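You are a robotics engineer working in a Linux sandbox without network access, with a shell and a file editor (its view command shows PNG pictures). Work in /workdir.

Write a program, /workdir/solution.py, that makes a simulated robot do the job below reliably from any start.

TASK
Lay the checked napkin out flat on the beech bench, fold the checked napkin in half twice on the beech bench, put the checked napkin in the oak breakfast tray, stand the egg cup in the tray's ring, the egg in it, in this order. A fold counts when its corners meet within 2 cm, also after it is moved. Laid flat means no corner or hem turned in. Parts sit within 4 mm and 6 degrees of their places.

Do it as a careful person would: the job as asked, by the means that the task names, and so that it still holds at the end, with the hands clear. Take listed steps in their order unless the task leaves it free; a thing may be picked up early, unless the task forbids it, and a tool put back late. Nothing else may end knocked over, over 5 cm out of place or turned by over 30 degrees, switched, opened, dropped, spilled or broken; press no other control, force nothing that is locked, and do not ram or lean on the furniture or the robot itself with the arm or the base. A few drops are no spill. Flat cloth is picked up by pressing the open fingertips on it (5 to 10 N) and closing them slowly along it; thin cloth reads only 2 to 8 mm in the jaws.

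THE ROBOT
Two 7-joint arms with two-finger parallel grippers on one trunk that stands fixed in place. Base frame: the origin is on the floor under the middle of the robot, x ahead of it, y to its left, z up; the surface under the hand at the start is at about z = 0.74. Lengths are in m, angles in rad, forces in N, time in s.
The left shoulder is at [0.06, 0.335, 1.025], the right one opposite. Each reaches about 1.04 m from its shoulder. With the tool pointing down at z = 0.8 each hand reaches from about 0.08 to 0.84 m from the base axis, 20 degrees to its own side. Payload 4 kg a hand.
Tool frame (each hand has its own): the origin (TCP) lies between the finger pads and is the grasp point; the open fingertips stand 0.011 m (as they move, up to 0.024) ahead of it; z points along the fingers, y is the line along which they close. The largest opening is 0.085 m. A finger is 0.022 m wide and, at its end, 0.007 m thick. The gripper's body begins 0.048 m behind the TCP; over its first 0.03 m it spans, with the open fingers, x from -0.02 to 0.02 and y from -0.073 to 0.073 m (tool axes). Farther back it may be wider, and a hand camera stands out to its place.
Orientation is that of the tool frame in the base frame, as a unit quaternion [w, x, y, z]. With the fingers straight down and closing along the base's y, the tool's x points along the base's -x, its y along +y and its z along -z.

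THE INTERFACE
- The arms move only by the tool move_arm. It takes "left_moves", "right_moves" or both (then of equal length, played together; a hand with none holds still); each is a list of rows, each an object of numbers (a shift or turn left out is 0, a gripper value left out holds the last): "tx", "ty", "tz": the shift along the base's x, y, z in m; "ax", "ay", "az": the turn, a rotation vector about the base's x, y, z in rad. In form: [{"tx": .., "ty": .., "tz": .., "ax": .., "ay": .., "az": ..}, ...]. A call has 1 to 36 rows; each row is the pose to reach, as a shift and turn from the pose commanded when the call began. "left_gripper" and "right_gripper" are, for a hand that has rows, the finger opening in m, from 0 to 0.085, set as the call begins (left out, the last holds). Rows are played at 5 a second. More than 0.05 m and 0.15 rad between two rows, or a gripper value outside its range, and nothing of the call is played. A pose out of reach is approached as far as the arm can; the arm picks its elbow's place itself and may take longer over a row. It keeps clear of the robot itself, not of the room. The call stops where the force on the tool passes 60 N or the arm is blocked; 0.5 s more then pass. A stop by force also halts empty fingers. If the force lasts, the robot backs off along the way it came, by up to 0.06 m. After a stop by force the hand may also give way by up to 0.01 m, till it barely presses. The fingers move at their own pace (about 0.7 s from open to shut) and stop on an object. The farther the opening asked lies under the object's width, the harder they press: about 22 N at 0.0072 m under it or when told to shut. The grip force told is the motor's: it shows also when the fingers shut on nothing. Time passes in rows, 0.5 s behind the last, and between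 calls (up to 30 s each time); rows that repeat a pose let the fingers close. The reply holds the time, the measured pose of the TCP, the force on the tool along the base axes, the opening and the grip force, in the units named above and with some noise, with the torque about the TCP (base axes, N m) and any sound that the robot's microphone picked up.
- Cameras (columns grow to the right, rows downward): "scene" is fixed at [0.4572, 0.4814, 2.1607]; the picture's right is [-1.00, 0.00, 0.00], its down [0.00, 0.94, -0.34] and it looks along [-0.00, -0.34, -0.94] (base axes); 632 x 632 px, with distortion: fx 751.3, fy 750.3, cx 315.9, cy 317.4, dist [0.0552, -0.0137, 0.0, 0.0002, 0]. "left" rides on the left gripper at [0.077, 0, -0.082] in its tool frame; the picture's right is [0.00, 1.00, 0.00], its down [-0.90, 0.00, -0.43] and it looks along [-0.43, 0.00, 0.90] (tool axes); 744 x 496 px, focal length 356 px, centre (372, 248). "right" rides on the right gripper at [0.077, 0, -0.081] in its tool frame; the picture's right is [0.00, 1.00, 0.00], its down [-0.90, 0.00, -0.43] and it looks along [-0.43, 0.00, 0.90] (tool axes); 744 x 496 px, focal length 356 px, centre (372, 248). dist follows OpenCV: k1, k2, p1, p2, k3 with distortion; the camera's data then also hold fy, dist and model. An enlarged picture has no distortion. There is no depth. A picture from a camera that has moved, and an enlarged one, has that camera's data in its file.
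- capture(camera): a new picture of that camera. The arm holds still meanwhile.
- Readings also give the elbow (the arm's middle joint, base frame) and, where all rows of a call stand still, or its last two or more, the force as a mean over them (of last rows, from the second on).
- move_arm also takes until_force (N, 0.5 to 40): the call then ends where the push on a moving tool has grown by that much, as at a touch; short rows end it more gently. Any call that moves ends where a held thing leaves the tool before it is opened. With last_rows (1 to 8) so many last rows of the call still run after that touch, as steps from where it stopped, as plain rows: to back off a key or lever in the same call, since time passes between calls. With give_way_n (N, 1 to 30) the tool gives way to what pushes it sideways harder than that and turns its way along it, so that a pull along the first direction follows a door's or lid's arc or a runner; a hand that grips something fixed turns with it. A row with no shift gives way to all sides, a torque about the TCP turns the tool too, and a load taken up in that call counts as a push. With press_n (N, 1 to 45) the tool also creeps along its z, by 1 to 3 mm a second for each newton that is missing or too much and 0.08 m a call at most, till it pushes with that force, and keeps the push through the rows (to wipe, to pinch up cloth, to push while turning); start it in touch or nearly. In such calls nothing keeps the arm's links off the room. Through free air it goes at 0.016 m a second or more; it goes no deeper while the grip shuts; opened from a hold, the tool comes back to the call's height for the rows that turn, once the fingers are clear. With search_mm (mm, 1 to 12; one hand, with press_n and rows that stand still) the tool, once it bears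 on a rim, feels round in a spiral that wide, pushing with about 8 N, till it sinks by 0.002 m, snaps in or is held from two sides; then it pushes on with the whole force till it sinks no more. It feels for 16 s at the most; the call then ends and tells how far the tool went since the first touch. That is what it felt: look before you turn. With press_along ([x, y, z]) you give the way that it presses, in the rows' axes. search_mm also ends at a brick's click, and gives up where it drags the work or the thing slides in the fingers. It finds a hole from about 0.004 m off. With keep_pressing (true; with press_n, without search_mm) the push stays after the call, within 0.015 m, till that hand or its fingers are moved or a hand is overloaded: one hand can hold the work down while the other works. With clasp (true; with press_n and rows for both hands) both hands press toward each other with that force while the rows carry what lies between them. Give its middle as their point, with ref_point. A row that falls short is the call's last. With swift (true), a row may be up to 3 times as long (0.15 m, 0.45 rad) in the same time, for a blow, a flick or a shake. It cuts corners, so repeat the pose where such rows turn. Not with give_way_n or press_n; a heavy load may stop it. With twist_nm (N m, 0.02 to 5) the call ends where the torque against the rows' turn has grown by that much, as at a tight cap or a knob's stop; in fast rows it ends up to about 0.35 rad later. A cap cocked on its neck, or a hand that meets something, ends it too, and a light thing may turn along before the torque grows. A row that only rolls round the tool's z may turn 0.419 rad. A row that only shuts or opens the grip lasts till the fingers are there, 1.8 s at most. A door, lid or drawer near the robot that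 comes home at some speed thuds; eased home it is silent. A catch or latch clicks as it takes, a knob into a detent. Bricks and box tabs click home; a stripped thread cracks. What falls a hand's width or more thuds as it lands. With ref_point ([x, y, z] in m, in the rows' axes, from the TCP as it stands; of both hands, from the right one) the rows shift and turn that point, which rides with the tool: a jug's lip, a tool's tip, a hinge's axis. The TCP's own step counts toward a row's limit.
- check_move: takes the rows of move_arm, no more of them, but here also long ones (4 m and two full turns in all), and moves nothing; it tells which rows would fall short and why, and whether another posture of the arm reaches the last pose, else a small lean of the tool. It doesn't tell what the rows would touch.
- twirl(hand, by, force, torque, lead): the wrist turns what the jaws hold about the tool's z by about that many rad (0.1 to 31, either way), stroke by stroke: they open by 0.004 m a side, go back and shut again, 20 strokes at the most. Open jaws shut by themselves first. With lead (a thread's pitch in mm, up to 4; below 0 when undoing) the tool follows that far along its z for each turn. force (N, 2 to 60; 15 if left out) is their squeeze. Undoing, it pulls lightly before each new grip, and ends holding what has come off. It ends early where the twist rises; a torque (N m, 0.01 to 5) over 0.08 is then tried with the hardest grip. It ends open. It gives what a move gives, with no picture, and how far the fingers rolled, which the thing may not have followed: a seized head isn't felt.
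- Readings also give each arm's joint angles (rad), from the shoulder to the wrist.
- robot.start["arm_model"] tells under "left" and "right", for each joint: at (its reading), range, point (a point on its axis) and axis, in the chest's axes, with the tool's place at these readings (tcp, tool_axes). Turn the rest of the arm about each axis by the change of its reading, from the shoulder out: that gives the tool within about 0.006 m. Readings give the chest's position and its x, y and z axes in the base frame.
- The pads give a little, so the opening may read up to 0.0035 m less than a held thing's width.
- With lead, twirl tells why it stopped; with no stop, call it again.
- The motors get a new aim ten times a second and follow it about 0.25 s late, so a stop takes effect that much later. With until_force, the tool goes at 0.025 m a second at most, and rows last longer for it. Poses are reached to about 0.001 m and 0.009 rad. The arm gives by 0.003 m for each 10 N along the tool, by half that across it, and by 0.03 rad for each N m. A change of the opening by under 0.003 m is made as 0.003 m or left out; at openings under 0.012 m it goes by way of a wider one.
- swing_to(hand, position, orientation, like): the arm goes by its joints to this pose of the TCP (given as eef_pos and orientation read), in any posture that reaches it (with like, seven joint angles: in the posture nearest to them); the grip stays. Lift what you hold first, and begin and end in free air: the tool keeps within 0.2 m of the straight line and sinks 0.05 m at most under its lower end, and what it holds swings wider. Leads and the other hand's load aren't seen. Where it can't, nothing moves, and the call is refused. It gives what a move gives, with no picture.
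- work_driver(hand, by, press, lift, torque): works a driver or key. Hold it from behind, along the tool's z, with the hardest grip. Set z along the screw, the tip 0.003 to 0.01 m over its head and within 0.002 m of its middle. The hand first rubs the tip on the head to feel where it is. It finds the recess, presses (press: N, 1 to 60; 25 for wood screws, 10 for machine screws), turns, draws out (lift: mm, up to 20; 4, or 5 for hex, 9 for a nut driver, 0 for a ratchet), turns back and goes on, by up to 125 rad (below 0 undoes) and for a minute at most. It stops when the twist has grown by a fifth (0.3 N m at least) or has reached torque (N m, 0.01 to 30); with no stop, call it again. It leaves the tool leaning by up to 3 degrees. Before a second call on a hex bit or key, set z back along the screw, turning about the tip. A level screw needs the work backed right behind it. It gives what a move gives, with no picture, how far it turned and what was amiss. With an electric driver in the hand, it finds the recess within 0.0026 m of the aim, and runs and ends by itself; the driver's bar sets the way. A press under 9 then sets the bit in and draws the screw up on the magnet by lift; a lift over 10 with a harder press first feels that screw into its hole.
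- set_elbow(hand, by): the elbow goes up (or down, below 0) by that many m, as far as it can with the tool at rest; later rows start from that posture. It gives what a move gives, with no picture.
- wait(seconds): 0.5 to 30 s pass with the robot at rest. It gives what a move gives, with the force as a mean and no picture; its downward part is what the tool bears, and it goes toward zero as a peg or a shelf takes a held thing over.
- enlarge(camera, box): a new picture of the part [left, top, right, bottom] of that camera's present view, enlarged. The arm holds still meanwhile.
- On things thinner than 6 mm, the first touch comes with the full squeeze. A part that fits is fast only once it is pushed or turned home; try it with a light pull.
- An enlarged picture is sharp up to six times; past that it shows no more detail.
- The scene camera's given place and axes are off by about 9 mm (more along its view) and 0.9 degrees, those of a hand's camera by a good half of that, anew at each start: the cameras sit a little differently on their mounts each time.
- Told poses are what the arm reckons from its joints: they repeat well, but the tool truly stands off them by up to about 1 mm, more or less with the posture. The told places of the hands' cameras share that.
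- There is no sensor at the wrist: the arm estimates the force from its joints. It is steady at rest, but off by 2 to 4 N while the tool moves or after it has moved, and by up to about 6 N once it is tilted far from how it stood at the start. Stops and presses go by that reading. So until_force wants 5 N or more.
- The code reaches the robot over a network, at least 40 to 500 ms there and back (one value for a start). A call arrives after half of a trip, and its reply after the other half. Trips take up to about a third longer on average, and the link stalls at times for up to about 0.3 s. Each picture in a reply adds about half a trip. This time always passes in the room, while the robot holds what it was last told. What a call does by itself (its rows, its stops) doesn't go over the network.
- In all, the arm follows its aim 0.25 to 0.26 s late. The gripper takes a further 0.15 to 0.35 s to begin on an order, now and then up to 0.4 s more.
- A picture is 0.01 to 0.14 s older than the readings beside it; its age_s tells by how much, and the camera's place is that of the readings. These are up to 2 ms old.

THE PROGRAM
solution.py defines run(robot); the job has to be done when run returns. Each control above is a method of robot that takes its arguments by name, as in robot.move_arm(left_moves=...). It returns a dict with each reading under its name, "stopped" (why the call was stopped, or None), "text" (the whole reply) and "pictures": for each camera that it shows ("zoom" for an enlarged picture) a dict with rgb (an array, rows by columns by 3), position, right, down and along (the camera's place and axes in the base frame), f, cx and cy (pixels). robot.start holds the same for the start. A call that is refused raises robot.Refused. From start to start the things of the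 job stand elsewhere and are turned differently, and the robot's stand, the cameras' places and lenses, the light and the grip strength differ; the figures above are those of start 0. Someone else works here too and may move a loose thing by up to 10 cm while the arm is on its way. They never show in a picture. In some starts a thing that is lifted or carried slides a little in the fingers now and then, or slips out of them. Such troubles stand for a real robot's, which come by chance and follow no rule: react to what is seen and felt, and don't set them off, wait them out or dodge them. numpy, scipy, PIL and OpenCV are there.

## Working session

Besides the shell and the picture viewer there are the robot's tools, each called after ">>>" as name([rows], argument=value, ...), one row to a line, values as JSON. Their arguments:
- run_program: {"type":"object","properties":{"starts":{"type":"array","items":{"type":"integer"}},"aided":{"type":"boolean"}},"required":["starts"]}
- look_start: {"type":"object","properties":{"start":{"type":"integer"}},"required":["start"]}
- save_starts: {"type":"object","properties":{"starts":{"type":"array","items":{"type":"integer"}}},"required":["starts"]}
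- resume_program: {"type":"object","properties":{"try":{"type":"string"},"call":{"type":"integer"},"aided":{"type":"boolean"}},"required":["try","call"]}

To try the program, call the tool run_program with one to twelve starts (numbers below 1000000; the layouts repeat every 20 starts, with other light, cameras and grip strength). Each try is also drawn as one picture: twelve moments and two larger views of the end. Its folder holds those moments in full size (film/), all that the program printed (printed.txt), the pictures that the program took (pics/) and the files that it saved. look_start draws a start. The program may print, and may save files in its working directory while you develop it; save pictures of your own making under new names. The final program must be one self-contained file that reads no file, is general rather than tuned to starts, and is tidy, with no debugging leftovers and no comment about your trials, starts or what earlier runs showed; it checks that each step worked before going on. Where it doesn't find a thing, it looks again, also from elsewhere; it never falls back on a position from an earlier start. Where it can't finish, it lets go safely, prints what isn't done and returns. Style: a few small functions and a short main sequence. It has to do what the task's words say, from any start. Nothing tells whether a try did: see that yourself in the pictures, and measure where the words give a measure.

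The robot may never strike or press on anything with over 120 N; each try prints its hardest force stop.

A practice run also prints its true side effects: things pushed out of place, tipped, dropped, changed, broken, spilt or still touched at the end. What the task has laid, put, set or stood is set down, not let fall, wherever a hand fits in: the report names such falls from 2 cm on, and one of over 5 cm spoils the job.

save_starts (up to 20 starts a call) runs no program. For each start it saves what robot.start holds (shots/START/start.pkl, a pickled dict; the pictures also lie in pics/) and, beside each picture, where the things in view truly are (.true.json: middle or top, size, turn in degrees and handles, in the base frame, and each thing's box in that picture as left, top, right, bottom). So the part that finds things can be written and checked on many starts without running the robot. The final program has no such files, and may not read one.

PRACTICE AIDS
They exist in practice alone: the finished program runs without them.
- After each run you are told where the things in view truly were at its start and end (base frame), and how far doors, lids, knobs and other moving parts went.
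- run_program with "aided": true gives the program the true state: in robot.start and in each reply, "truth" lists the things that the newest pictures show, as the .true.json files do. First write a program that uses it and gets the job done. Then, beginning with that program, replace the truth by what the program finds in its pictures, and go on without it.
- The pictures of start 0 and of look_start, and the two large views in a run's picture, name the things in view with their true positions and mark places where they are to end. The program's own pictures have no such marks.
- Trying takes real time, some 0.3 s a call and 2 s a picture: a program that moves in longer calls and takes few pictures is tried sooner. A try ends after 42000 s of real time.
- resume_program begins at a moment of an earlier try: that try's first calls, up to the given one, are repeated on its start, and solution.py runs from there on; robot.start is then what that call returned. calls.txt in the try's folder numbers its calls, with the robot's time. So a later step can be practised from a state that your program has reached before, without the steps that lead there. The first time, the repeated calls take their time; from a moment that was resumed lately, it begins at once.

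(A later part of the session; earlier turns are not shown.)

>>> run_program(starts=[0,1,2,3,4,5,7,9,12,14,17,19], aided=true)

```text
start 0: the program ran to its end; ended at 302 s after 132 calls; force stops 0; side effects: none; picture: runs/027_start0/film.png
truly, at the start (base frame, m): checked napkin middle [0.657, -0.38, 0.758], its own corners [[0.707, -0.352, 0.74], [0.75, -0.432, 0.742], [0.629, -0.442, 0.74], [0.566, -0.247, 0.741]], 27% lying open; beech bench top [0.685, 0.14, 0.74], turned -90.0 degrees; oak breakfast tray top [0.543, 0.32, 0.746], turned -90.0 degrees; egg cup middle [0.405, -0.385, 0.771], turned 0.0 degrees; boiled egg middle [0.405, -0.295, 0.777], turned 0.0 degrees; egg board middle [0.405, -0.34, 0.752], turned 0.0 degrees; oak breakfast tray middle [0.505, 0.32, 0.751], turned -90.0 degrees
truly, at the end (base frame, m): checked napkin middle [0.481, -0.027, 0.741], its own corners [[0.297, 0.156, 0.742], [0.663, 0.161, 0.744], [0.667, -0.208, 0.748], [0.307, -0.211, 0.741]], 98% lying open; beech bench top [0.685, 0.14, 0.74], turned -90.0 degrees; oak breakfast tray top [0.543, 0.32, 0.746], turned -90.0 degrees; egg cup middle [0.405, -0.385, 0.771], turned 0.0 degrees; boiled egg middle [0.405, -0.295, 0.777], turned 0.0 degrees; oak breakfast tray middle [0.505, 0.32, 0.751], turned -90.0 degrees
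5] max 261 0.27 0.796
[31] t=69.3 survey [[472, -176, 764], [644, 116, 741], [478, -87, 743], [697, -363, 755]] sides [293, 340, 262, 353] max 482 0.5 0.768
   seen whole=True area=0.494 tips=[([461, -182], 0.23), ([700, -372], 0.0), ([643, 114], 0.88)]
[31] t=69.3 > open_out [[472, -176, 764], [644, 116, 741], [478, -87, 743], [697, -363, 755]] sides [293, 340, 262, 353] max 482 0.5 0.768
[56] t=125.0 survey [[525, -55, 741], [709, -355, 750], [398, -168, 741], [627, 110, 741]] sides [194, 352, 363, 360] max 472 0.63 0.769
   seen whole=True area=0.623 tips=[([397, -170], 0.95), ([706, -363], 0.0), ([720, 47], 0.03), ([627, 120], 0.16)]
[56] t=125.0 > open_out [[525, -55, 741], [709, -355, 750], [398, -168, 741], [627, 110, 741]] sides [194, 352, 363, 360] max 472 0.63 0.769
[81] t=185.2 survey [[653, 138, 744], [554, -75, 742], [706, -377, 742], [420, -141, 741]] sides [364, 235, 338, 371] max 518 0.56 0.756
   seen whole=True area=0.541 tips=[([704, -378], 0.1), ([703, 101], 0.08), ([652, 140], 0.92), ([422, -144], 0.83)]
[81] t=185.2 > hang_flat [[653, 138, 744], [554, -75, 742], [706, -377, 742], [420, -141, 741]] sides [364, 235, 338, 371] max 518 0.56 0.756
[96] t=220.3 survey [[300, 161, 743], [660, 151, 744], [661, -219, 744], [291, -205, 741]] sides [366, 360, 370, 370] max 524 0.97 0.753
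   seen whole=True area=0.948 tips=[([297, 164], 0.33), ([293, -206], 0.59), ([659, -220], 0.89), ([660, 148], 0.75)] sides=[370, 367, 368, 363] hems=[-0.29, 0.84, 0.92, 0.66]
[96] t=220.3 > smooth [[300, 161, 743], [660, 151, 744], [661, -219, 744], [291, -205, 741]] sides [366, 360, 370, 370] max 524 0.97 0.753
[103] t=234.2 survey [[278, 151, 736], [644, 144, 744], [648, -227, 743], [275, -218, 735]] sides [369, 366, 371, 373] max 529 0.99 0.751
   seen whole=True area=1.013 tips=[([647, -228], 0.88), ([644, 141], 0.77), ([277, 171], 0.0), ([259, -42], 0.24)]
[103] t=234.2 > hang_flat [[278, 151, 736], [644, 144, 744], [648, -227, 743], [275, -218, 735]] sides [369, 366, 371, 373] max 529 0.99 0.751
[118] t=267.1 survey [[332, 142, 741], [704, 157, 743], [708, -207, 749], [387, -220, 741]] sides [366, 372, 364, 321] max 513 0.9 0.762
   seen whole=True area=0.876 tips=[([329, 144], 0.83), ([389, -221], 0.75), ([709, -217], 0.46), ([703, 156], 0.9)] sides=[370, 321, 373, 375] hems=[0.65, -0.94, 0.02, 0.9]
[118] t=267.1 > hang_flat [[332, 142, 741], [704, 157, 743], [708, -207, 749], [387, -220, 741]] sides [366, 372, 364, 321] max 513 0.9 0.762
END time limit

start 1: the program ran to its end; ended at 144 s after 64 calls; force stops 0; side effects: napkin is still touched; picture: runs/027_start1/film.png
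truly, at the start (base frame, m): checked napkin middle [0.663, -0.198, 0.757], its own corners [[0.692, -0.161, 0.741], [0.765, -0.231, 0.741], [0.7, -0.305, 0.741], [0.517, -0.113, 0.741]], 31% lying open; beech bench top [0.685, 0.24, 0.74], turned -90.0 degrees; oak breakfast tray top [0.543, 0.42, 0.746], turned -90.0 degrees; egg cup middle [0.369, -0.265, 0.771], turned -38.0 degrees; boiled egg middle [0.369, -0.183, 0.777], turned 56.0 degrees; egg board middle [0.415, -0.24, 0.752], turned 0.0 degrees; oak breakfast tray middle [0.505, 0.42, 0.751], turned -90.0 degrees
truly, at the end (base frame, m): checked napkin middle [0.256, 0.057, 0.971], its own corners [[0.251, -0.144, 0.811], [0.253, 0.222, 0.772], [0.263, 0.255, 1.113], [0.26, -0.109, 1.147]], 8% lying open; beech bench top [0.685, 0.24, 0.74], turned -90.0 degrees; oak breakfast tray top [0.543, 0.42, 0.746], turned -90.0 degrees; egg cup middle [0.369, -0.265, 0.771], turned -38.0 degrees; boiled egg middle [0.369, -0.183, 0.777], turned 56.0 degrees
site Frame(xy=array([0.5  , 0.422]), turn=np.float64(6.591949208711867e-16), match=0.8476766347885132) Frame(xy=array([ 0.417, -0.239]), turn=np.float64(0.0070000000000006585), match=0.7701412439346313) 0.07669127343292259 0.31
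variant a 0
[6] t=12.7 survey [[692, -161, 741], [765, -231, 741], [700, -305, 741], [517, -113, 741]] sides [181, 101, 98, 265] max 275 0.31 0.797
   seen whole=True area=0.310 tips=[([751, -289], 0.23), ([781, -154], 0.22), ([517, -113], 0.87)]
[6] t=12.7 > open_out [[692, -161, 741], [765, -231, 741], [700, -305, 741], [517, -113, 741]] sides [181, 101, 98, 265] max 275 0.31 0.797
[31] t=69.9 survey [[401, -60, 745], [635, 234, 741], [484, 37, 741], [689, -260, 757]] sides [351, 376, 248, 361] max 497 0.58 0.771
   seen whole=True area=0.565 tips=[([395, -60], 0.93), ([687, -264], 0.0), ([631, 233], 0.87)]
[31] t=69.9 > hang_flat [[401, -60, 745], [635, 234, 741], [484, 37, 741], [689, -260, 757]] sides [351, 376, 248, 361] max 497 0.58 0.771
[46] t=104.4 survey [[292, -109, 742], [295, 256, 743], [663, 251, 741], [656, -124, 741]] sides [364, 365, 368, 375] max 524 0.97 0.75
   seen whole=True area=0.942 tips=[([291, 255], 0.65), ([288, -112], 0.19), ([652, -121], 0.77), ([658, 251], 0.95)] sides=[368, 365, 372, 367] hems=[-0.23, 0.77, 0.87, 0.97]
[46] t=104.4 > smooth [[292, -109, 742], [295, 256, 743], [663, 251, 741], [656, -124, 741]] sides [364, 365, 368, 375] max 524 0.97 0.75
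[53] t=119.3 survey [[277, -111, 729], [278, 259, 740], [653, 248, 741], [643, -126, 741]] sides [367, 370, 375, 374] max 531 0.99 0.747
   seen whole=True area=1.011 tips=[([250, 41], 0.51), ([236, -6], 0.01), ([639, -124], 0.76), ([648, 248], 0.95), ([270, 279], 0.0)]
[53] t=119.3 > hang_flat [[277, -111, 729], [278, 259, 740], [653, 248, 741], [643, -126, 741]] sides [367, 370, 375, 374] max 531 0.99 0.747
  [63] ['hang_flat', 'drape', 'go'] None ['left hand out of reach, approached as far as the arm can: row 16 (row 16: joint 6 at its end (1 is at the shoulder); short by 0.007 m and 0.017 rad)']
spreading: a hand fell short of its place
[63] t=143.2 > set_down [[237, -120, 780], [238, 247, 773], [264, 255, 1112], [261, -109, 1117]] sides [338, 367, 340, 364] max 502 0.1 1.128
  [64] ['spread', 'set_down', 'go'] None ['left hand out of reach, approached as far as the arm can: row 1 (row 1: joint 6 at its end (1 is at the shoulder); short by 0.029 m and 0.0 rad)']
END a hand fell short of its place

start 2: the program ran to its end; ended at 301 s after 133 calls; force stops 0; side effects: none; picture: runs/027_start2/film.png
truly, at the start (base frame, m): checked napkin middle [0.558, -0.334, 0.759], its own corners [[0.585, -0.296, 0.741], [0.645, -0.387, 0.741], [0.528, -0.406, 0.741], [0.434, -0.224, 0.741]], 27% lying open; beech bench top [0.585, 0.19, 0.74], turned -90.0 degrees; oak breakfast tray top [0.443, 0.37, 0.746], turned -90.0 degrees; egg cup middle [0.307, -0.345, 0.771], turned 163.0 degrees; boiled egg middle [0.314, -0.263, 0.777], turned 2.0 degrees; egg board middle [0.315, -0.308, 0.752], turned 2.0 degrees; oak breakfast tray middle [0.405, 0.37, 0.751], turned -90.0 degrees
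truly, at the end (base frame, m): checked napkin middle [0.615, -0.054, 0.745], its own corners [[0.649, 0.18, 0.755], [0.462, -0.063, 0.743], [0.689, -0.317, 0.75], [0.462, -0.052, 0.742]], 47% lying open; beech bench top [0.585, 0.19, 0.74], turned -90.0 degrees; oak breakfast tray top [0.443, 0.37, 0.746], turned -90.0 degrees; egg cup middle [0.307, -0.345, 0.771], turned 163.0 degrees; boiled egg middle [0.314, -0.263, 0.777], turned 2.0 degrees; oak breakfast tray middle [0.405, 0.37, 0.751], turned -90.0 degrees; egg board middle [0.315, -0.308, 0.752], turned 2.0 degrees
=np.float64(6.591949208711867e-16), match=0.9005224108695984) Frame(xy=array([ 0.31649901, -0.30464914]), turn=np.float64(0.03500000000000069), match=0.8477491140365601) 0.01810711172933442 0.31
variant b 2
[6] t=12.0 survey [[585, -296, 741], [645, -387, 741], [528, -406, 741], [434, -224, 741]] sides [167, 109, 119, 205] max 267 0.27 0.805
   seen whole=True area=0.254 tips=[([411, -323], 0.23), ([673, -293], 0.18), ([433, -221], 0.91)]
[6] t=12.0 > open_out [[585, -296, 741], [645, -387, 741], [528, -406, 741], [434, -224, 741]] sides [167, 109, 119, 205] max 267 0.27 0.805
[31] t=64.5 survey [[394, -135, 745], [608, 102, 742], [564, 17, 743], [708, -296, 753]] sides [353, 319, 96, 345] max 411 0.57 0.777
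   seen whole=True area=0.562 tips=[([713, -297], 0.0), ([708, 89], 0.34), ([392, -134], 0.91)]
[31] t=64.5 > open_out [[394, -135, 745], [608, 102, 742], [564, 17, 743], [708, -296, 753]] sides [353, 319, 96, 345] max 411 0.57 0.777
[56] t=123.7 survey [[701, -300, 754], [445, -55, 752], [671, 180, 741], [441, -64, 745]] sides [351, 354, 326, 335] max 481 0.49 0.763
   seen whole=True area=0.472 tips=[([692, -316], 0.22), ([672, 189], 0.18), ([441, -57], 0.02)]
[56] t=123.7 > open_out [[701, -300, 754], [445, -55, 752], [671, 180, 741], [441, -64, 745]] sides [351, 354, 326, 335] max 481 0.49 0.763
[81] t=183.8 survey [[486, -15, 741], [701, -303, 751], [412, -84, 741], [614, 110, 742]] sides [179, 360, 363, 280] max 422 0.55 0.772
   seen whole=True area=0.544 tips=[([703, -307], 0.0), ([614, 153], 0.34), ([412, -82], 0.95)]
[81] t=183.8 > open_out [[486, -15, 741], [701, -303, 751], [412, -84, 741], [614, 110, 742]] sides [179, 360, 363, 280] max 422 0.55 0.772
[106] t=234.6 survey [[608, 142, 741], [466, -51, 741], [696, -307, 749], [469, -44, 741]] sides [232, 240, 344, 348] max 458 0.45 0.769
   seen whole=True area=0.436 tips=[([697, -305], 0.04), ([651, 148], 0.01), ([605, 143], 0.03), ([462, -41], 0.12)]
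[106] t=234.6 > open_out [[608, 142, 741], [466, -51, 741], [696, -307, 749], [469, -44, 741]] sides [232, 240, 344, 348] max 458 0.45 0.769
[131] t=294.4 survey [[649, 180, 755], [462, -63, 743], [689, -317, 750], [462, -52, 742]] sides [298, 307, 341, 349] max 499 0.47 0.774
   seen whole=True area=0.449 tips=[([693, -311], 0.01), ([694, 166], 0.0), ([649, 179], 0.0), ([459, -55], 0.22)]
[131] t=294.4 > open_out [[649, 180, 755], [462, -63, 743], [689, -317, 750], [462, -52, 742]] sides [298, 307, 341, 349] max 499 0.47 0.774
END time limit

start 3: the program ran to its end; ended at 302 s after 128 calls; force stops 0; side effects: none; picture: runs/027_start3/film.png
truly, at the start (base frame, m): checked napkin middle [0.678, -0.306, 0.758], its own corners [[0.712, -0.262, 0.74], [0.785, -0.334, 0.745], [0.676, -0.399, 0.741], [0.541, -0.22, 0.741]], 28% lying open; beech bench top [0.685, 0.19, 0.74], turned -90.0 degrees; oak breakfast tray top [0.543, 0.37, 0.746], turned -90.0 degrees; egg cup middle [0.37, -0.343, 0.771], turned -147.0 degrees; boiled egg middle [0.401, -0.243, 0.777], turned 5.0 degrees; egg board middle [0.405, -0.288, 0.752], turned 5.0 degrees; oak breakfast tray middle [0.505, 0.37, 0.751], turned -90.0 degrees
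truly, at the end (base frame, m): checked napkin middle [0.599, -0.054, 0.745], its own corners [[0.387, -0.085, 0.741], [0.61, 0.147, 0.748], [0.504, -0.007, 0.741], [0.686, -0.296, 0.741]], 63% lying open; beech bench top [0.685, 0.19, 0.74], turned -90.0 degrees; oak breakfast tray top [0.543, 0.37, 0.746], turned -90.0 degrees; egg cup middle [0.37, -0.343, 0.771], turned -147.0 degrees; boiled egg middle [0.401, -0.243, 0.777], turned 5.0 degrees; egg board middle [0.405, -0.288, 0.752], turned 5.0 degrees; oak breakfast tray middle [0.505, 0.37, 0.751], turned -90.0 degrees
site Frame(xy=array([0.502, 0.368]), turn=np.float64(6.591949208711867e-16), match=0.894985020160675) Frame(xy=array([ 0.40271366, -0.28693196]), turn=np.float64(0.09100000000000075), match=0.7900763154029846) 0.027826184480262556 0.31199999999999994
variant b 1
[6] t=12.6 survey [[712, -262, 740], [785, -334, 745], [676, -399, 741], [541, -220, 741]] sides [176, 103, 127, 224] max 269 0.28 0.797
   seen whole=True area=0.284 tips=[([519, -338], 0.41), ([782, -351], 0.07), ([790, -258], 0.38), ([535, -218], 0.28)]
[6] t=12.6 > open_out [[712, -262, 740], [785, -334, 745], [676, -399, 741], [541, -220, 741]] sides [176, 103, 127, 224] max 269 0.28 0.797
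[31] t=74.2 survey [[398, -111, 746], [638, 148, 741], [485, -1, 741], [660, -265, 741]] sides [304, 353, 214, 317] max 414 0.54 0.79
   seen whole=True area=0.533 tips=[([391, -115], 0.92), ([679, -300], 0.24), ([709, 77], 0.01), ([641, 162], 0.18)]
[31] t=74.2 > open_out [[398, -111, 746], [638, 148, 741], [485, -1, 741], [660, -265, 741]] sides [304, 353, 214, 317] max 414 0.54 0.79
[56] t=130.6 survey [[692, -311, 754], [471, -42, 743], [662, 187, 741], [439, -57, 752]] sides [359, 348, 298, 331] max 499 0.45 0.77
   seen whole=True area=0.432 tips=[([690, -318], 0.0), ([689, 173], 0.0), ([435, -61], 0.21)]
[56] t=130.6 > open_out [[692, -311, 754], [471, -42, 743], [662, 187, 741], [439, -57, 752]] sides [359, 348, 298, 331] max 499 0.45 0.77
[81] t=187.2 survey [[538, 25, 741], [680, -269, 741], [386, -108, 748], [617, 135, 741]] sides [135, 326, 335, 335] max 409 0.64 0.769
   seen whole=True area=0.637 tips=[([380, -110], 0.93), ([673, -289], 0.5), ([716, 104], 0.5), ([611, 161], 0.09)]
[81] t=187.2 > open_out [[538, 25, 741], [680, -269, 741], [386, -108, 748], [617, 135, 741]] sides [135, 326, 335, 335] max 409 0.64 0.769
[106] t=245.1 survey [[697, 195, 741], [452, -62, 754], [702, -282, 758], [474, -30, 741]] sides [317, 355, 333, 340] max 477 0.5 0.766
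   seen whole=True area=0.483 tips=[([688, -306], 0.06), ([697, 188], 0.0), ([434, -60], 0.76)]
[106] t=245.1 > open_out [[697, 195, 741], [452, -62, 754], [702, -282, 758], [474, -30, 741]] sides [317, 355, 333, 340] max 477 0.5 0.766
END time limit

start 4: the program ran to its end; ended at 169 s after 75 calls; force stops 0; side effects: napkin is still touched; picture: runs/027_start4/film.png
truly, at the start (base frame, m): checked napkin middle [0.65, -0.148, 0.761], its own corners [[0.682, -0.119, 0.741], [0.749, -0.199, 0.747], [0.635, -0.222, 0.764], [0.526, -0.049, 0.743]], 21% lying open; beech bench top [0.685, 0.29, 0.74], turned -90.0 degrees; oak breakfast tray top [0.543, 0.47, 0.746], turned -90.0 degrees; egg cup middle [0.408, -0.234, 0.771], turned -5.0 degrees; boiled egg middle [0.366, -0.156, 0.777], turned -52.0 degrees; egg board middle [0.411, -0.189, 0.752], turned -5.0 degrees; oak breakfast tray middle [0.505, 0.47, 0.751], turned -90.0 degrees
truly, at the end (base frame, m): checked napkin middle [0.255, 0.081, 0.969], its own corners [[0.301, 0.281, 1.125], [0.244, -0.049, 1.167], [0.202, -0.121, 0.826], [0.288, 0.22, 0.765]], 13% lying open; beech bench top [0.685, 0.29, 0.74], turned -90.0 degrees; oak breakfast tray top [0.543, 0.47, 0.746], turned -90.0 degrees; egg cup middle [0.408, -0.234, 0.771], turned -5.0 degrees; boiled egg middle [0.366, -0.156, 0.777], turned -52.0 degrees
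829
   seen whole=True area=0.209 tips=[([678, -249], 0.47), ([732, -223], 0.21), ([763, -127], 0.15), ([676, -60], 0.54), ([516, -55], 0.0)]
[6] t=12.3 > open_out [[682, -119, 741], [749, -199, 747], [635, -222, 764], [526, -49, 743]] sides [171, 105, 118, 206] max 269 0.21 0.829
[31] t=77.0 survey [[650, -183, 741], [390, 21, 746], [693, 235, 741], [545, -66, 742]] sides [157, 331, 371, 335] max 420 0.57 0.775
   seen whole=True area=0.565 tips=[([635, -215], 0.7), ([692, -164], 0.2), ([710, 190], 0.3), ([691, 234], 0.66), ([386, 23], 0.89)]
[31] t=77.0 > hang_flat [[650, -183, 741], [390, 21, 746], [693, 235, 741], [545, -66, 742]] sides [157, 331, 371, 335] max 420 0.57 0.775
spreading: a pinch took no cloth
[40] t=95.3 > set_down [[634, -214, 769], [389, 9, 749], [654, 254, 741], [546, -66, 743]] sides [174, 332, 361, 338] max 469 0.62 0.778
[47] t=108.6 survey [[632, -222, 741], [389, 9, 749], [654, 254, 741], [546, -66, 743]] sides [178, 335, 361, 338] max 477 0.63 0.771
   seen whole=True area=0.609 tips=[([370, 9], 0.7), ([633, -230], 0.21), ([685, -174], 0.21), ([683, 197], 0.1), ([650, 252], 0.88)]
[47] t=108.6 > hang_flat [[632, -222, 741], [389, 9, 749], [654, 254, 741], [546, -66, 743]] sides [178, 335, 361, 338] max 477 0.63 0.771
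spreading: a hand fell short of its place
[60] t=138.5 > set_down [[667, -28, 752], [306, -48, 753], [309, 314, 741], [619, 300, 741]] sides [332, 362, 362, 310] max 495 0.89 0.765
[64] t=147.2 survey [[667, -28, 752], [306, -48, 753], [309, 314, 741], [619, 300, 741]] sides [332, 362, 362, 310] max 495 0.89 0.765
   seen whole=True area=0.869 tips=[([303, 323], 0.28), ([294, -53], 0.76), ([664, -37], 0.66), ([612, 317], 0.38)] sides=[376, 370, 358, 309] hems=[-0.34, 0.81, 0.42, -0.88]
[64] t=147.2 > hang_flat [[667, -28, 752], [306, -48, 753], [309, 314, 741], [619, 300, 741]] sides [332, 362, 362, 310] max 495 0.89 0.765
  [74] ['hang_flat', 'drape', 'go'] None ['left hand out of reach, approached as far as the arm can: row 19 (row 19: joint 6 at its end (1 is at the shoulder); short by 0.032 m and 0.105 rad)']
spreading: a hand fell short of its place
[74] t=168.4 > set_down [[301, 281, 1123], [244, -48, 1136], [218, -103, 791], [280, 250, 762]] sides [363, 334, 350, 360] max 514 0.12 1.139
  [75] ['spread', 'set_down', 'go'] None ['left hand out of reach, approached as far as the arm can: row 1 (row 1: joint 6 at its end (1 is at the shoulder); short by 0.029 m and 0.0 rad)']
END a hand fell short of its place

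start 5: the program ran to its end; ended at 300 s after 131 calls; force stops 0; side effects: napkin is still touched; picture: runs/027_start5/film.png
truly, at the start (base frame, m): checked napkin middle [0.669, -0.277, 0.758], its own corners [[0.713, -0.241, 0.741], [0.757, -0.342, 0.742], [0.645, -0.369, 0.741], [0.58, -0.162, 0.741]], 27% lying open; beech bench top [0.685, 0.19, 0.74], turned -90.0 degrees; oak breakfast tray top [0.543, 0.37, 0.746], turned -90.0 degrees; egg cup middle [0.398, -0.35, 0.771], turned -8.0 degrees; boiled egg middle [0.411, -0.261, 0.777], turned -8.0 degrees; egg board middle [0.404, -0.305, 0.752], turned -8.0 degrees; oak breakfast tray middle [0.505, 0.37, 0.751], turned -90.0 degrees
truly, at the end (base frame, m): checked napkin middle [0.615, -0.078, 0.747], its own corners [[0.664, -0.323, 0.756], [0.438, -0.128, 0.744], [0.598, 0.172, 0.783], [0.526, -0.027, 0.742]], 53% lying open; beech bench top [0.685, 0.19, 0.74], turned -90.0 degrees; oak breakfast tray top [0.543, 0.37, 0.746], turned -90.0 degrees; egg cup middle [0.398, -0.35, 0.771], turned -8.0 degrees; boiled egg middle [0.411, -0.261, 0.777], turned -8.0 degrees; oak breakfast tray middle [0.505, 0.37, 0.751], turned -90.0 degrees
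rue area=0.265 tips=[([704, -371], 0.23), ([580, -154], 0.09), ([513, -236], 0.02)]
[6] t=12.1 > open_out [[713, -241, 741], [757, -342, 742], [645, -369, 741], [580, -162, 741]] sides [155, 110, 115, 217] max 252 0.27 0.796
[31] t=67.7 survey [[356, -91, 747], [646, 145, 741], [519, -121, 741], [637, -213, 741]] sides [306, 374, 295, 150] max 374 0.66 0.772
   seen whole=True area=0.653 tips=[([687, -299], 0.37), ([647, 140], 0.85), ([356, -93], 0.9)]
[31] t=67.7 > hang_flat [[356, -91, 747], [646, 145, 741], [519, -121, 741], [637, -213, 741]] sides [306, 374, 295, 150] max 374 0.66 0.772
  [40] ['pinch', 'lift', 'go'] stopped in row 3 (left hand): the held thing left the tool; the commanded pose is now the measured one []
spreading: stopped in row 3 (left hand): the held thing left the tool; the commanded pose is now the measured one
[40] t=86.2 > set_down [[362, -89, 777], [637, 145, 741], [519, -120, 741], [633, -214, 741]] sides [301, 363, 290, 148] max 363 0.65 0.777
[47] t=99.5 survey [[355, -80, 751], [636, 145, 741], [519, -120, 741], [633, -214, 741]] sides [309, 360, 290, 148] max 360 0.66 0.772
   seen whole=True area=0.655 tips=[([666, -303], 0.26), ([639, 147], 0.63), ([356, -76], 0.58)]
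[47] t=99.5 > open_out [[355, -80, 751], [636, 145, 741], [519, -120, 741], [633, -214, 741]] sides [309, 360, 290, 148] max 360 0.66 0.772
[72] t=156.8 survey [[482, -22, 741], [662, -304, 751], [400, -104, 741], [627, 132, 741]] sides [212, 335, 330, 327] max 438 0.57 0.772
   seen whole=True area=0.568 tips=[([676, -316], 0.0), ([610, 154], 0.1), ([399, -107], 0.95)]
[72] t=156.8 > open_out [[482, -22, 741], [662, -304, 751], [400, -104, 741], [627, 132, 741]] sides [212, 335, 330, 327] max 438 0.57 0.772
[97] t=222.2 survey [[653, 173, 741], [485, -32, 756], [701, -317, 741], [485, -58, 741]] sides [286, 265, 358, 337] max 492 0.49 0.758
   seen whole=True area=0.474 tips=[([697, -318], 0.17), ([677, 187], 0.58)]
[97] t=222.2 > open_out [[653, 173, 741], [485, -32, 756], [701, -317, 741], [485, -58, 741]] sides [286, 265, 358, 337] max 492 0.49 0.758
[122] t=283.2 survey [[662, -321, 756], [435, -141, 744], [604, 174, 749], [525, -27, 743]] sides [325, 290, 358, 216] max 498 0.57 0.768
   seen whole=True area=0.554 tips=[([436, -153], 0.03), ([672, -334], 0.0), ([717, 74], 0.12), ([608, 176], 0.63)]
[122] t=283.2 > open_out [[662, -321, 756], [435, -141, 744], [604, 174, 749], [525, -27, 743]] sides [325, 290, 358, 216] max 498 0.57 0.768
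END time limit

start 7: the program ran to its end; ended at 291 s after 134 calls; force stops 0; side effects: none; picture: runs/027_start7/film.png
truly, at the start (base frame, m): checked napkin middle [0.586, -0.203, 0.758], its own corners [[0.624, -0.159, 0.741], [0.69, -0.226, 0.741], [0.589, -0.291, 0.74], [0.45, -0.105, 0.741]], 28% lying open; beech bench top [0.585, 0.24, 0.74], turned -90.0 degrees; oak breakfast tray top [0.443, 0.42, 0.746], turned -90.0 degrees; egg cup middle [0.288, -0.276, 0.771], turned 8.0 degrees; boiled egg middle [0.275, -0.187, 0.777], turned 8.0 degrees; oak breakfast tray middle [0.405, 0.42, 0.751], turned -90.0 degrees; egg board middle [0.282, -0.232, 0.752], turned 8.0 degrees
truly, at the end (base frame, m): checked napkin middle [0.442, 0.427, 0.759], its own corners [[0.33, 0.359, 0.755], [0.414, 0.395, 0.746], [0.396, 0.395, 0.753], [0.367, 0.321, 0.747]], 23% lying open; beech bench top [0.585, 0.24, 0.74], turned -90.0 degrees; oak breakfast tray top [0.443, 0.42, 0.746], turned -90.0 degrees; egg cup middle [0.288, -0.276, 0.771], turned 8.0 degrees; boiled egg middle [0.275, -0.187, 0.777], turned 8.0 degrees; oak breakfast tray middle [0.405, 0.42, 0.751], turned -90.0 degrees; egg board middle [0.282, -0.232, 0.752], turned 8.0 degrees
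679, -264], 0.0), ([697, 177], 0.18), ([632, 243], 0.76)]
[61] t=137.1 > hang_flat [[393, -33, 748], [631, 238, 741], [474, 22, 741], [679, -258, 749]] sides [364, 361, 267, 347] max 498 0.58 0.771
[76] t=170.8 survey [[298, -99, 755], [296, 252, 747], [661, 252, 741], [652, -118, 744]] sides [355, 351, 365, 370] max 513 0.96 0.755
   seen whole=True area=0.936 tips=[([291, 264], 0.1), ([290, -98], 0.3), ([648, -122], 0.81), ([658, 250], 0.95)] sides=[362, 359, 372, 368] hems=[-0.47, 0.67, 0.91, 0.95]
[76] t=170.8 > smooth [[298, -99, 755], [296, 252, 747], [661, 252, 741], [652, -118, 744]] sides [355, 351, 365, 370] max 513 0.96 0.755
[83] t=185.1 survey [[266, -116, 747], [274, 255, 741], [646, 247, 741], [638, -123, 744]] sides [372, 371, 372, 370] max 526 0.99 0.747
   seen whole=True area=0.954 tips=[([270, 259], 0.89), ([262, -117], 0.77), ([635, -126], 0.8), ([643, 244], 0.95)] sides=[375, 373, 371, 374] hems=[0.66, 0.83, 0.93, 0.96]
[83] t=185.1 > fold_once [[266, -116, 747], [274, 255, 741], [646, 247, 741], [638, -123, 744]] sides [372, 371, 372, 370] max 526 0.99 0.747
[98] t=216.8 survey [[372, -110, 748], [366, 262, 744], [367, 258, 742], [384, -117, 741]] sides [16, 372, 5, 375] max 379 0.51 0.756
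   seen whole=True area=0.490 tips=[([358, 269], 0.86), ([368, -114], 0.51), ([552, -104], 0.59), ([548, 268], 0.46)] sides=[383, 184, 372, 190] hems=[0.78, 0.45, 0.19, 0.97]
[98] t=216.8 > fold_again [[372, -110, 748], [366, 262, 744], [367, 258, 742], [384, -117, 741]] sides [16, 372, 5, 375] max 379 0.51 0.756
[115] t=257.2 survey [[349, 88, 750], [349, 105, 742], [352, 99, 742], [384, 58, 742]] sides [47, 19, 7, 52] max 59 0.27 0.762
   seen whole=True area=0.266 tips=[([345, 278], 0.08), ([344, 92], 0.59), ([547, 89], 0.59), ([532, 267], 0.39)] sides=[186, 203, 179, 188] hems=[0.69, -0.54, -0.57, -0.16]
[124] t=276.0 pinched [[348, 105, 747], [349, 123, 742], [352, 116, 741], [384, 73, 744]] sides [48, 19, 8, 54] max 61 0.24 0.788
[126] t=278.9 mid [[375, 318, 819], [430, 331, 795], [413, 338, 808], [402, 290, 787]] sides [50, 61, 23, 54] max 61 0.1 0.979
[128] t=281.8 laid [[330, 364, 754], [414, 395, 747], [397, 395, 748], [365, 323, 747]] sides [54, 90, 17, 79] max 90 0.21 0.79
[134] t=290.6 survey [[330, 359, 755], [414, 395, 746], [396, 395, 753], [367, 321, 747]] sides [54, 92, 19, 80] max 92 0.23 0.782
   seen whole=True area=0.231 tips=[([324, 359], 0.06), ([369, 319], 0.17), ([510, 321], 0.01), ([534, 508], 0.06), ([434, 531], 0.51)]

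start 9: the program ran to its end; ended at 296 s after 139 calls; force stops 0; side effects: none; picture: runs/027_start9/film.png
truly, at the start (base frame, m): checked napkin middle [0.645, -0.366, 0.758], its own corners [[0.687, -0.331, 0.741], [0.738, -0.406, 0.743], [0.624, -0.445, 0.74], [0.543, -0.239, 0.741]], 31% lying open; beech bench top [0.635, 0.09, 0.74], turned -90.0 degrees; oak breakfast tray top [0.493, 0.27, 0.746], turned -90.0 degrees; egg cup middle [0.345, -0.441, 0.771], turned 4.0 degrees; boiled egg middle [0.344, -0.361, 0.777], turned -2.0 degrees; oak breakfast tray middle [0.455, 0.27, 0.751], turned -90.0 degrees; egg board middle [0.343, -0.406, 0.752], turned -2.0 degrees
truly, at the end (base frame, m): checked napkin middle [0.614, -0.16, 0.743], its own corners [[0.686, -0.422, 0.743], [0.456, -0.134, 0.746], [0.644, 0.069, 0.741], [0.444, -0.161, 0.742]], 48% lying open; beech bench top [0.635, 0.09, 0.74], turned -90.0 degrees; oak breakfast tray top [0.493, 0.27, 0.746], turned -90.0 degrees; egg cup middle [0.345, -0.441, 0.771], turned 4.0 degrees; boiled egg middle [0.344, -0.361, 0.777], turned -2.0 degrees; egg board middle [0.343, -0.406, 0.752], turned -2.0 degrees; oak breakfast tray middle [0.455, 0.27, 0.751], turned -90.0 degrees
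is not where it was
[109] t=235.9 > set_down [[686, -422, 743], [456, -134, 746], [644, 69, 741], [444, -161, 742]] sides [356, 369, 277, 305] max 493 0.48 0.768
[113] t=244.4 survey [[686, -422, 743], [456, -134, 746], [644, 69, 741], [444, -161, 742]] sides [356, 369, 277, 305] max 493 0.48 0.768
   seen whole=True area=0.466 tips=[([452, -163], 0.59), ([690, -419], 0.0), ([691, 60], 0.2), ([645, 71], 0.46)]
[113] t=244.4 > open_out [[686, -422, 743], [456, -134, 746], [644, 69, 741], [444, -161, 742]] sides [356, 369, 277, 305] max 493 0.48 0.768
spreading: a corner is not where it was
[116] t=249.4 > set_down [[686, -422, 743], [456, -134, 746], [644, 69, 741], [444, -161, 742]] sides [356, 369, 277, 305] max 493 0.48 0.768
[120] t=257.9 survey [[686, -422, 743], [456, -134, 746], [644, 69, 741], [444, -161, 742]] sides [356, 369, 277, 305] max 493 0.48 0.768
   seen whole=True area=0.465 tips=[([452, -164], 0.55), ([690, -419], 0.0), ([691, 60], 0.2), ([645, 71], 0.46)]
[120] t=257.9 > open_out [[686, -422, 743], [456, -134, 746], [644, 69, 741], [444, -161, 742]] sides [356, 369, 277, 305] max 493 0.48 0.768
spreading: a corner is not where it was
[123] t=263.0 > set_down [[686, -422, 743], [456, -134, 746], [644, 69, 741], [444, -161, 742]] sides [356, 369, 277, 305] max 493 0.48 0.768
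[127] t=271.5 survey [[686, -422, 743], [456, -134, 746], [644, 69, 741], [444, -161, 742]] sides [356, 369, 277, 305] max 493 0.48 0.768
   seen whole=True area=0.466 tips=[([451, -164], 0.57), ([691, -418], 0.0), ([690, 60], 0.2), ([645, 71], 0.46)]
[127] t=271.5 > open_out [[686, -422, 743], [456, -134, 746], [644, 69, 741], [444, -161, 742]] sides [356, 369, 277, 305] max 493 0.48 0.768
spreading: a corner is not where it was
[130] t=276.7 > set_down [[686, -422, 743], [456, -134, 746], [644, 69, 741], [444, -161, 742]] sides [356, 369, 277, 305] max 493 0.48 0.768
[134] t=285.2 survey [[686, -422, 743], [456, -134, 746], [644, 69, 741], [444, -161, 742]] sides [356, 369, 277, 305] max 493 0.48 0.768
   seen whole=True area=0.466 tips=[([452, -163], 0.57), ([690, -419], 0.0), ([691, 59], 0.2), ([646, 71], 0.46)]
[134] t=285.2 > open_out [[686, -422, 743], [456, -134, 746], [644, 69, 741], [444, -161, 742]] sides [356, 369, 277, 305] max 493 0.48 0.768
spreading: a corner is not where it was
[137] t=290.3 > set_down [[686, -422, 743], [456, -134, 746], [644, 69, 741], [444, -161, 742]] sides [356, 369, 277, 305] max 493 0.48 0.768
END the napkin would not lie flat

start 12: the program ran to its end; ended at 301 s after 135 calls; force stops 0; side effects: napkin is still touched; picture: runs/027_start12/film.png
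truly, at the start (base frame, m): checked napkin middle [0.633, -0.38, 0.761], its own corners [[0.654, -0.327, 0.74], [0.739, -0.393, 0.741], [0.658, -0.468, 0.747], [0.494, -0.309, 0.741]], 23% lying open; beech bench top [0.635, 0.14, 0.74], turned -90.0 degrees; oak breakfast tray top [0.493, 0.32, 0.746], turned -90.0 degrees; egg cup middle [0.331, -0.393, 0.771], turned 78.0 degrees; boiled egg middle [0.352, -0.294, 0.777], turned 6.0 degrees; oak breakfast tray middle [0.455, 0.32, 0.751], turned -90.0 degrees; egg board middle [0.357, -0.338, 0.752], turned 6.0 degrees
truly, at the end (base frame, m): checked napkin middle [0.579, -0.181, 0.752], its own corners [[0.598, -0.436, 0.803], [0.563, -0.135, 0.741], [0.497, 0.06, 0.753], [0.565, -0.164, 0.741]], 39% lying open; beech bench top [0.635, 0.14, 0.74], turned -90.0 degrees; oak breakfast tray top [0.493, 0.32, 0.746], turned -90.0 degrees; egg cup middle [0.331, -0.393, 0.771], turned 78.0 degrees; boiled egg middle [0.352, -0.294, 0.777], turned 6.0 degrees; egg board middle [0.357, -0.338, 0.752], turned 6.0 degrees; oak breakfast tray middle [0.455, 0.32, 0.751], turned -90.0 degrees
59 0.23 0.805
[32] t=78.6 survey [[649, 90, 742], [474, -70, 744], [607, -100, 741], [597, -202, 741]] sides [297, 237, 136, 102] max 297 0.3 0.776
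   seen whole=True area=0.297 tips=[([468, -72], 0.56), ([670, -294], 0.0), ([704, 60], 0.04), ([645, 87], 0.46), ([474, -6], 0.09)]
[32] t=78.6 > open_out [[649, 90, 742], [474, -70, 744], [607, -100, 741], [597, -202, 741]] sides [297, 237, 136, 102] max 297 0.3 0.776
spreading: a pinch took no cloth
[51] t=116.8 > set_down [[504, -199, 771], [575, -437, 802], [614, -129, 744], [534, -6, 753]] sides [196, 250, 316, 147] max 436 0.28 0.823
[58] t=132.2 survey [[508, -155, 760], [616, -42, 770], [612, -113, 744], [538, -24, 751]] sides [135, 157, 76, 116] max 157 0.2 0.791
   seen whole=True area=0.191 tips=[([486, -193], 0.0), ([677, -197], 0.2), ([626, 5], 0.56)]
[58] t=132.2 > open_out [[508, -155, 760], [616, -42, 770], [612, -113, 744], [538, -24, 751]] sides [135, 157, 76, 116] max 157 0.2 0.791
[83] t=188.1 survey [[469, -115, 741], [668, -294, 744], [454, -151, 741], [702, 80, 741]] sides [304, 268, 257, 339] max 376 0.43 0.775
   seen whole=True area=0.425 tips=[([695, -340], 0.0), ([693, 84], 0.05), ([454, -153], 0.92)]
[83] t=188.1 > open_out [[469, -115, 741], [668, -294, 744], [454, -151, 741], [702, 80, 741]] sides [304, 268, 257, 339] max 376 0.43 0.775
[108] t=240.5 survey [[632, 128, 741], [539, -72, 741], [706, -356, 743], [395, -158, 741]] sides [371, 221, 329, 369] max 490 0.56 0.769
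   seen whole=True area=0.530 tips=[([394, -162], 0.89), ([703, -358], 0.08), ([630, 126], 0.73)]
[108] t=240.5 > hang_flat [[632, 128, 741], [539, -72, 741], [706, -356, 743], [395, -158, 741]] sides [371, 221, 329, 369] max 490 0.56 0.769
  [117] ['pinch', 'lift', 'go'] stopped in row 3 (left hand): the held thing left the tool; the commanded pose is now the measured one []
spreading: stopped in row 3 (left hand): the held thing left the tool; the commanded pose is now the measured one
[117] t=257.8 > set_down [[620, 136, 741], [540, -72, 741], [667, -370, 756], [403, -157, 759]] sides [365, 223, 324, 339] max 508 0.58 0.773
[124] t=270.4 survey [[620, 136, 741], [540, -72, 741], [668, -370, 756], [389, -143, 741]] sides [362, 223, 325, 360] max 508 0.58 0.766
   seen whole=True area=0.556 tips=[([675, -390], 0.03), ([621, 139], 0.7), ([387, -144], 0.37)]
[124] t=270.4 > open_out [[620, 136, 741], [540, -72, 741], [668, -370, 756], [389, -143, 741]] sides [362, 223, 325, 360] max 508 0.58 0.766
END time limit

start 14: the program crashed; ended at 183 s after 83 calls; force stops 0; side effects: none; picture: runs/027_start14/film.png
truly, at the start (base frame, m): checked napkin middle [0.579, -0.349, 0.758], its own corners [[0.608, -0.276, 0.745], [0.68, -0.346, 0.743], [0.608, -0.473, 0.741], [0.411, -0.302, 0.741]], 30% lying open; beech bench top [0.585, 0.19, 0.74], turned -90.0 degrees; oak breakfast tray top [0.443, 0.37, 0.746], turned -90.0 degrees; egg cup middle [0.299, -0.333, 0.771], turned -8.0 degrees; boiled egg middle [0.312, -0.244, 0.777], turned -8.0 degrees; oak breakfast tray middle [0.405, 0.37, 0.751], turned -90.0 degrees; egg board middle [0.305, -0.288, 0.752], turned -8.0 degrees
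truly, at the end (base frame, m): checked napkin middle [0.454, 0.105, 0.749], its own corners [[0.329, 0.039, 0.744], [0.362, 0.046, 0.744], [0.404, 0.031, 0.742], [0.431, 0.009, 0.743]], 28% lying open; beech bench top [0.585, 0.19, 0.74], turned -90.0 degrees; oak breakfast tray top [0.443, 0.37, 0.746], turned -90.0 degrees; egg cup middle [0.299, -0.333, 0.771], turned -8.0 degrees; boiled egg middle [0.312, -0.244, 0.777], turned -8.0 degrees; oak breakfast tray middle [0.405, 0.37, 0.751], turned -90.0 degrees; egg board middle [0.305, -0.288, 0.752], turned -8.0 degrees
], [635, 189, 741], [486, -14, 741], [703, -300, 758]] sides [353, 369, 252, 359] max 494 0.57 0.773
   seen whole=True area=0.558 tips=[([703, -305], 0.0), ([635, 189], 0.85), ([409, -102], 0.87)]
[31] t=64.7 > hang_flat [[410, -104, 747], [635, 189, 741], [486, -14, 741], [703, -300, 758]] sides [353, 369, 252, 359] max 494 0.57 0.773
[46] t=101.1 survey [[308, -151, 754], [312, 204, 741], [674, 208, 741], [669, -164, 747]] sides [361, 355, 362, 372] max 513 0.97 0.754
   seen whole=True area=0.940 tips=[([312, 217], 0.4), ([303, -146], 0.47), ([668, -163], 0.79), ([673, 210], 0.95)] sides=[364, 365, 372, 361] hems=[0.11, 0.78, 0.95, 0.97]
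[46] t=101.1 > smooth [[308, -151, 754], [312, 204, 741], [674, 208, 741], [669, -164, 747]] sides [361, 355, 362, 372] max 513 0.97 0.754
[53] t=115.2 survey [[285, -164, 748], [287, 203, 741], [655, 209, 741], [656, -165, 747]] sides [371, 367, 368, 374] max 525 0.99 0.749
   seen whole=True area=0.957 tips=[([285, 216], 0.77), ([280, -162], 0.88), ([655, -163], 0.77), ([655, 210], 0.95)] sides=[378, 375, 374, 370] hems=[0.7, 0.78, 0.95, 0.98]
[53] t=115.2 > fold_once [[285, -164, 748], [287, 203, 741], [655, 209, 741], [656, -165, 747]] sides [371, 367, 368, 374] max 525 0.99 0.749
[68] t=146.8 survey [[364, -156, 749], [367, 213, 741], [369, 220, 741], [365, -157, 741]] sides [8, 369, 7, 377] max 377 0.51 0.75
   seen whole=True area=0.486 tips=[([355, 227], 0.54), ([360, -154], 0.91), ([548, -154], 0.54), ([551, 223], 0.32)] sides=[381, 188, 377, 196] hems=[0.39, 0.96, 0.4, 0.93]
[68] t=146.8 > fold_again [[364, -156, 749], [367, 213, 741], [369, 220, 741], [365, -157, 741]] sides [8, 369, 7, 377] max 377 0.51 0.75
[83] t=182.7 survey [[329, 39, 744], [362, 46, 744], [404, 31, 742], [431, 9, 743]] sides [106, 34, 45, 35] max 106 0.28 0.775
   seen whole=True area=0.275 tips=[([327, 44], 0.81), ([437, 7], 0.08), ([529, 209], 0.28), ([351, 224], 0.23)]
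Traceback (most recent call last):
  File "solution.py", line 873, in run
    carry(arms, site, cloth, int(v))
    ~~~~~^^^^^^^^^^^^^^^^^^^^^^^^^^^
  File "solution.py", line 838, in carry
    near_left, near_right, far_right, far_left = cloth.four_tips()
    ^^^^^^^^^^^^^^^^^^^^^^^^^^^^^^^^^^^^^^^^^^
TypeError: cannot unpack non-iterable NoneType object

start 17: the program ran to its end; ended at 301 s after 128 calls; force stops 0; side effects: none; picture: runs/027_start17/film.png
truly, at the start (base frame, m): checked napkin middle [0.702, -0.287, 0.762], its own corners [[0.746, -0.262, 0.741], [0.788, -0.345, 0.765], [0.657, -0.344, 0.747], [0.614, -0.151, 0.741]], 21% lying open; beech bench top [0.685, 0.19, 0.74], turned -90.0 degrees; oak breakfast tray top [0.543, 0.37, 0.746], turned -90.0 degrees; egg cup middle [0.381, -0.35, 0.771], turned -11.0 degrees; boiled egg middle [0.397, -0.261, 0.777], turned -11.0 degrees; egg board middle [0.389, -0.305, 0.752], turned -11.0 degrees; oak breakfast tray middle [0.505, 0.37, 0.751], turned -90.0 degrees
truly, at the end (base frame, m): checked napkin middle [0.63, -0.058, 0.748], its own corners [[0.718, 0.136, 0.748], [0.674, 0.018, 0.742], [0.71, -0.291, 0.747], [0.44, -0.056, 0.741]], 44% lying open; beech bench top [0.685, 0.19, 0.74], turned -90.0 degrees; oak breakfast tray top [0.543, 0.37, 0.746], turned -90.0 degrees; egg cup middle [0.381, -0.35, 0.771], turned -11.0 degrees; boiled egg middle [0.397, -0.261, 0.777], turned -11.0 degrees; egg board middle [0.389, -0.305, 0.752], turned -11.0 degrees
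 0.21 0.821
   seen whole=True area=0.204 tips=[([641, -321], 0.5), ([671, -354], 0.08), ([727, -380], 0.1), ([785, -371], 0.17), ([773, -218], 0.1), ([614, -147], 0.49)]
[6] t=11.9 > open_out [[746, -262, 741], [788, -345, 765], [657, -344, 747], [614, -151, 741]] sides [172, 96, 132, 198] max 262 0.21 0.821
spreading: a hand fell short of its place
[25] t=57.4 > set_down [[694, -104, 787], [666, -40, 742], [602, -218, 741], [636, -430, 814]] sides [332, 83, 189, 227] max 398 0.29 0.822
[30] t=67.2 survey [[663, 171, 762], [627, 239, 753], [518, -13, 741], [582, -153, 747]] sides [334, 77, 275, 154] max 395 0.33 0.794
   seen whole=True area=0.311 tips=[([447, 0], 0.34), ([519, -138], 0.32), ([591, -115], 0.0), ([666, 214], 0.04), ([624, 246], 0.24), ([527, 220], 0.01)]
[30] t=67.2 > open_out [[663, 171, 762], [627, 239, 753], [518, -13, 741], [582, -153, 747]] sides [334, 77, 275, 154] max 395 0.33 0.794
spreading: a hand fell short of its place
[49] t=110.5 > set_down [[649, -114, 748], [718, -71, 746], [645, -305, 741], [646, -411, 751]] sides [297, 81, 245, 106] max 348 0.31 0.83
[54] t=122.1 survey [[589, 183, 744], [641, 185, 741], [533, -56, 741], [547, -115, 741]] sides [301, 52, 264, 61] max 314 0.33 0.799
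   seen whole=True area=0.328 tips=[([496, -62], 0.13), ([577, -154], 0.13), ([598, -90], 0.32), ([669, 202], 0.01), ([446, 176], 0.48)]
[54] t=122.1 > open_out [[589, 183, 744], [641, 185, 741], [533, -56, 741], [547, -115, 741]] sides [301, 52, 264, 61] max 314 0.33 0.799
spreading: a hand fell short of its place
[74] t=172.2 > set_down [[599, -325, 754], [608, -261, 741], [669, -29, 749], [641, -103, 745]] sides [226, 66, 240, 79] max 304 0.3 0.812
[79] t=181.6 survey [[525, -39, 765], [566, -34, 742], [577, 222, 741], [691, 66, 742]] sides [198, 47, 256, 193] max 267 0.27 0.773
   seen whole=True area=0.255 tips=[([564, -166], 0.0), ([687, 12], 0.25), ([692, 74], 0.21), ([576, 225], 0.0), ([480, -52], 0.19)]
[79] t=181.6 > open_out [[525, -39, 765], [566, -34, 742], [577, 222, 741], [691, 66, 742]] sides [198, 47, 256, 193] max 267 0.27 0.773
[104] t=245.1 survey [[694, -217, 767], [612, -244, 741], [475, 38, 741], [619, 95, 741]] sides [322, 90, 314, 155] max 339 0.41 0.783
   seen whole=True area=0.410 tips=[([599, -252], 0.32), ([689, -246], 0.44), ([624, 97], 0.27), ([471, 39], 0.91)]
[104] t=245.1 > open_out [[694, -217, 767], [612, -244, 741], [475, 38, 741], [619, 95, 741]] sides [322, 90, 314, 155] max 339 0.41 0.783
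END time limit

start 19: the program ran to its end; ended at 300 s after 123 calls; force stops 0; side effects: napkin is still touched; picture: runs/027_start19/film.png
truly, at the start (base frame, m): checked napkin middle [0.681, -0.225, 0.757], its own corners [[0.708, -0.175, 0.74], [0.768, -0.281, 0.754], [0.668, -0.316, 0.741], [0.555, -0.125, 0.742]], 30% lying open; beech bench top [0.685, 0.29, 0.74], turned -90.0 degrees; oak breakfast tray top [0.543, 0.47, 0.746], turned -90.0 degrees; egg cup middle [0.37, -0.221, 0.771], turned 134.0 degrees; boiled egg middle [0.414, -0.144, 0.777], turned 1.0 degrees; oak breakfast tray middle [0.505, 0.47, 0.751], turned -90.0 degrees; egg board middle [0.415, -0.189, 0.752], turned 1.0 degrees
truly, at the end (base frame, m): checked napkin middle [0.593, 0.003, 0.748], its own corners [[0.457, 0.04, 0.757], [0.69, -0.169, 0.757], [0.587, -0.063, 0.742], [0.59, 0.186, 0.741]], 37% lying open; beech bench top [0.685, 0.29, 0.74], turned -90.0 degrees; oak breakfast tray top [0.543, 0.47, 0.746], turned -90.0 degrees; egg cup middle [0.37, -0.221, 0.771], turned 134.0 degrees; boiled egg middle [0.414, -0.144, 0.777], turned 1.0 degrees; egg board middle [0.415, -0.189, 0.752], turned 1.0 degrees; oak breakfast tray middle [0.505, 0.47, 0.751], turned -90.0 degrees
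es [283, 304, 224, 210] max 304 0.2 0.82
[56] t=129.8 survey [[566, -33, 741], [540, -90, 770], [550, 46, 776], [636, 275, 741]] sides [316, 69, 136, 247] max 379 0.3 0.795
   seen whole=True area=0.288 tips=[([530, -109], 0.0), ([573, -20], 0.13), ([632, 276], 0.0)]
[56] t=129.8 > open_out [[566, -33, 741], [540, -90, 770], [550, 46, 776], [636, 275, 741]] sides [316, 69, 136, 247] max 379 0.3 0.795
spreading: a corner is not where it was
[59] t=138.3 > set_down [[566, -33, 741], [540, -90, 770], [550, 46, 776], [636, 275, 741]] sides [316, 69, 136, 247] max 379 0.3 0.795
[63] t=147.8 survey [[566, -33, 741], [540, -90, 770], [550, 46, 776], [636, 275, 741]] sides [316, 69, 136, 247] max 379 0.3 0.795
   seen whole=True area=0.288 tips=[([530, -110], 0.0), ([573, -22], 0.14), ([633, 275], 0.0)]
[63] t=147.8 > open_out [[566, -33, 741], [540, -90, 770], [550, 46, 776], [636, 275, 741]] sides [316, 69, 136, 247] max 379 0.3 0.795
spreading: a corner is not where it was
[66] t=156.4 > set_down [[566, -33, 741], [540, -90, 770], [550, 46, 776], [636, 275, 741]] sides [316, 69, 136, 247] max 379 0.3 0.795
[70] t=166.0 survey [[566, -33, 741], [540, -90, 770], [550, 46, 776], [636, 275, 741]] sides [316, 69, 136, 247] max 379 0.3 0.795
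   seen whole=True area=0.288 tips=[([530, -109], 0.0), ([573, -21], 0.14), ([632, 277], 0.0)]
[70] t=166.0 > open_out [[566, -33, 741], [540, -90, 770], [550, 46, 776], [636, 275, 741]] sides [316, 69, 136, 247] max 379 0.3 0.795
spreading: the napkin slipped
[83] t=199.8 > set_down [[623, -445, 791], [644, -391, 755], [637, -369, 826], [689, -147, 741]] sides [309, 68, 75, 243] max 309 0.16 0.837
[90] t=217.0 survey [[607, 71, 759], [489, 104, 777], [603, 155, 793], [615, 32, 741]] sides [44, 124, 126, 134] max 150 0.17 0.813
   seen whole=True area=0.166 tips=[([520, 232], 0.19), ([483, 97], 0.51), ([616, 26], 0.12), ([672, 147], 0.09)] sides=[140, 150, 133, 174] hems=[-0.6, -0.88, -0.56, -0.36]
[90] t=217.0 > open_out [[607, 71, 759], [489, 104, 777], [603, 155, 793], [615, 32, 741]] sides [44, 124, 126, 134] max 150 0.17 0.813
[115] t=280.2 survey [[463, 37, 741], [716, -163, 758], [593, -77, 742], [623, 186, 741]] sides [219, 323, 151, 265] max 362 0.4 0.771
   seen whole=True area=0.392 tips=[([460, 36], 0.86), ([527, -107], 0.16), ([669, 188], 0.08), ([611, 214], 0.35)]
[115] t=280.2 > open_out [[463, 37, 741], [716, -163, 758], [593, -77, 742], [623, 186, 741]] sides [219, 323, 151, 265] max 362 0.4 0.771
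END time limit
```

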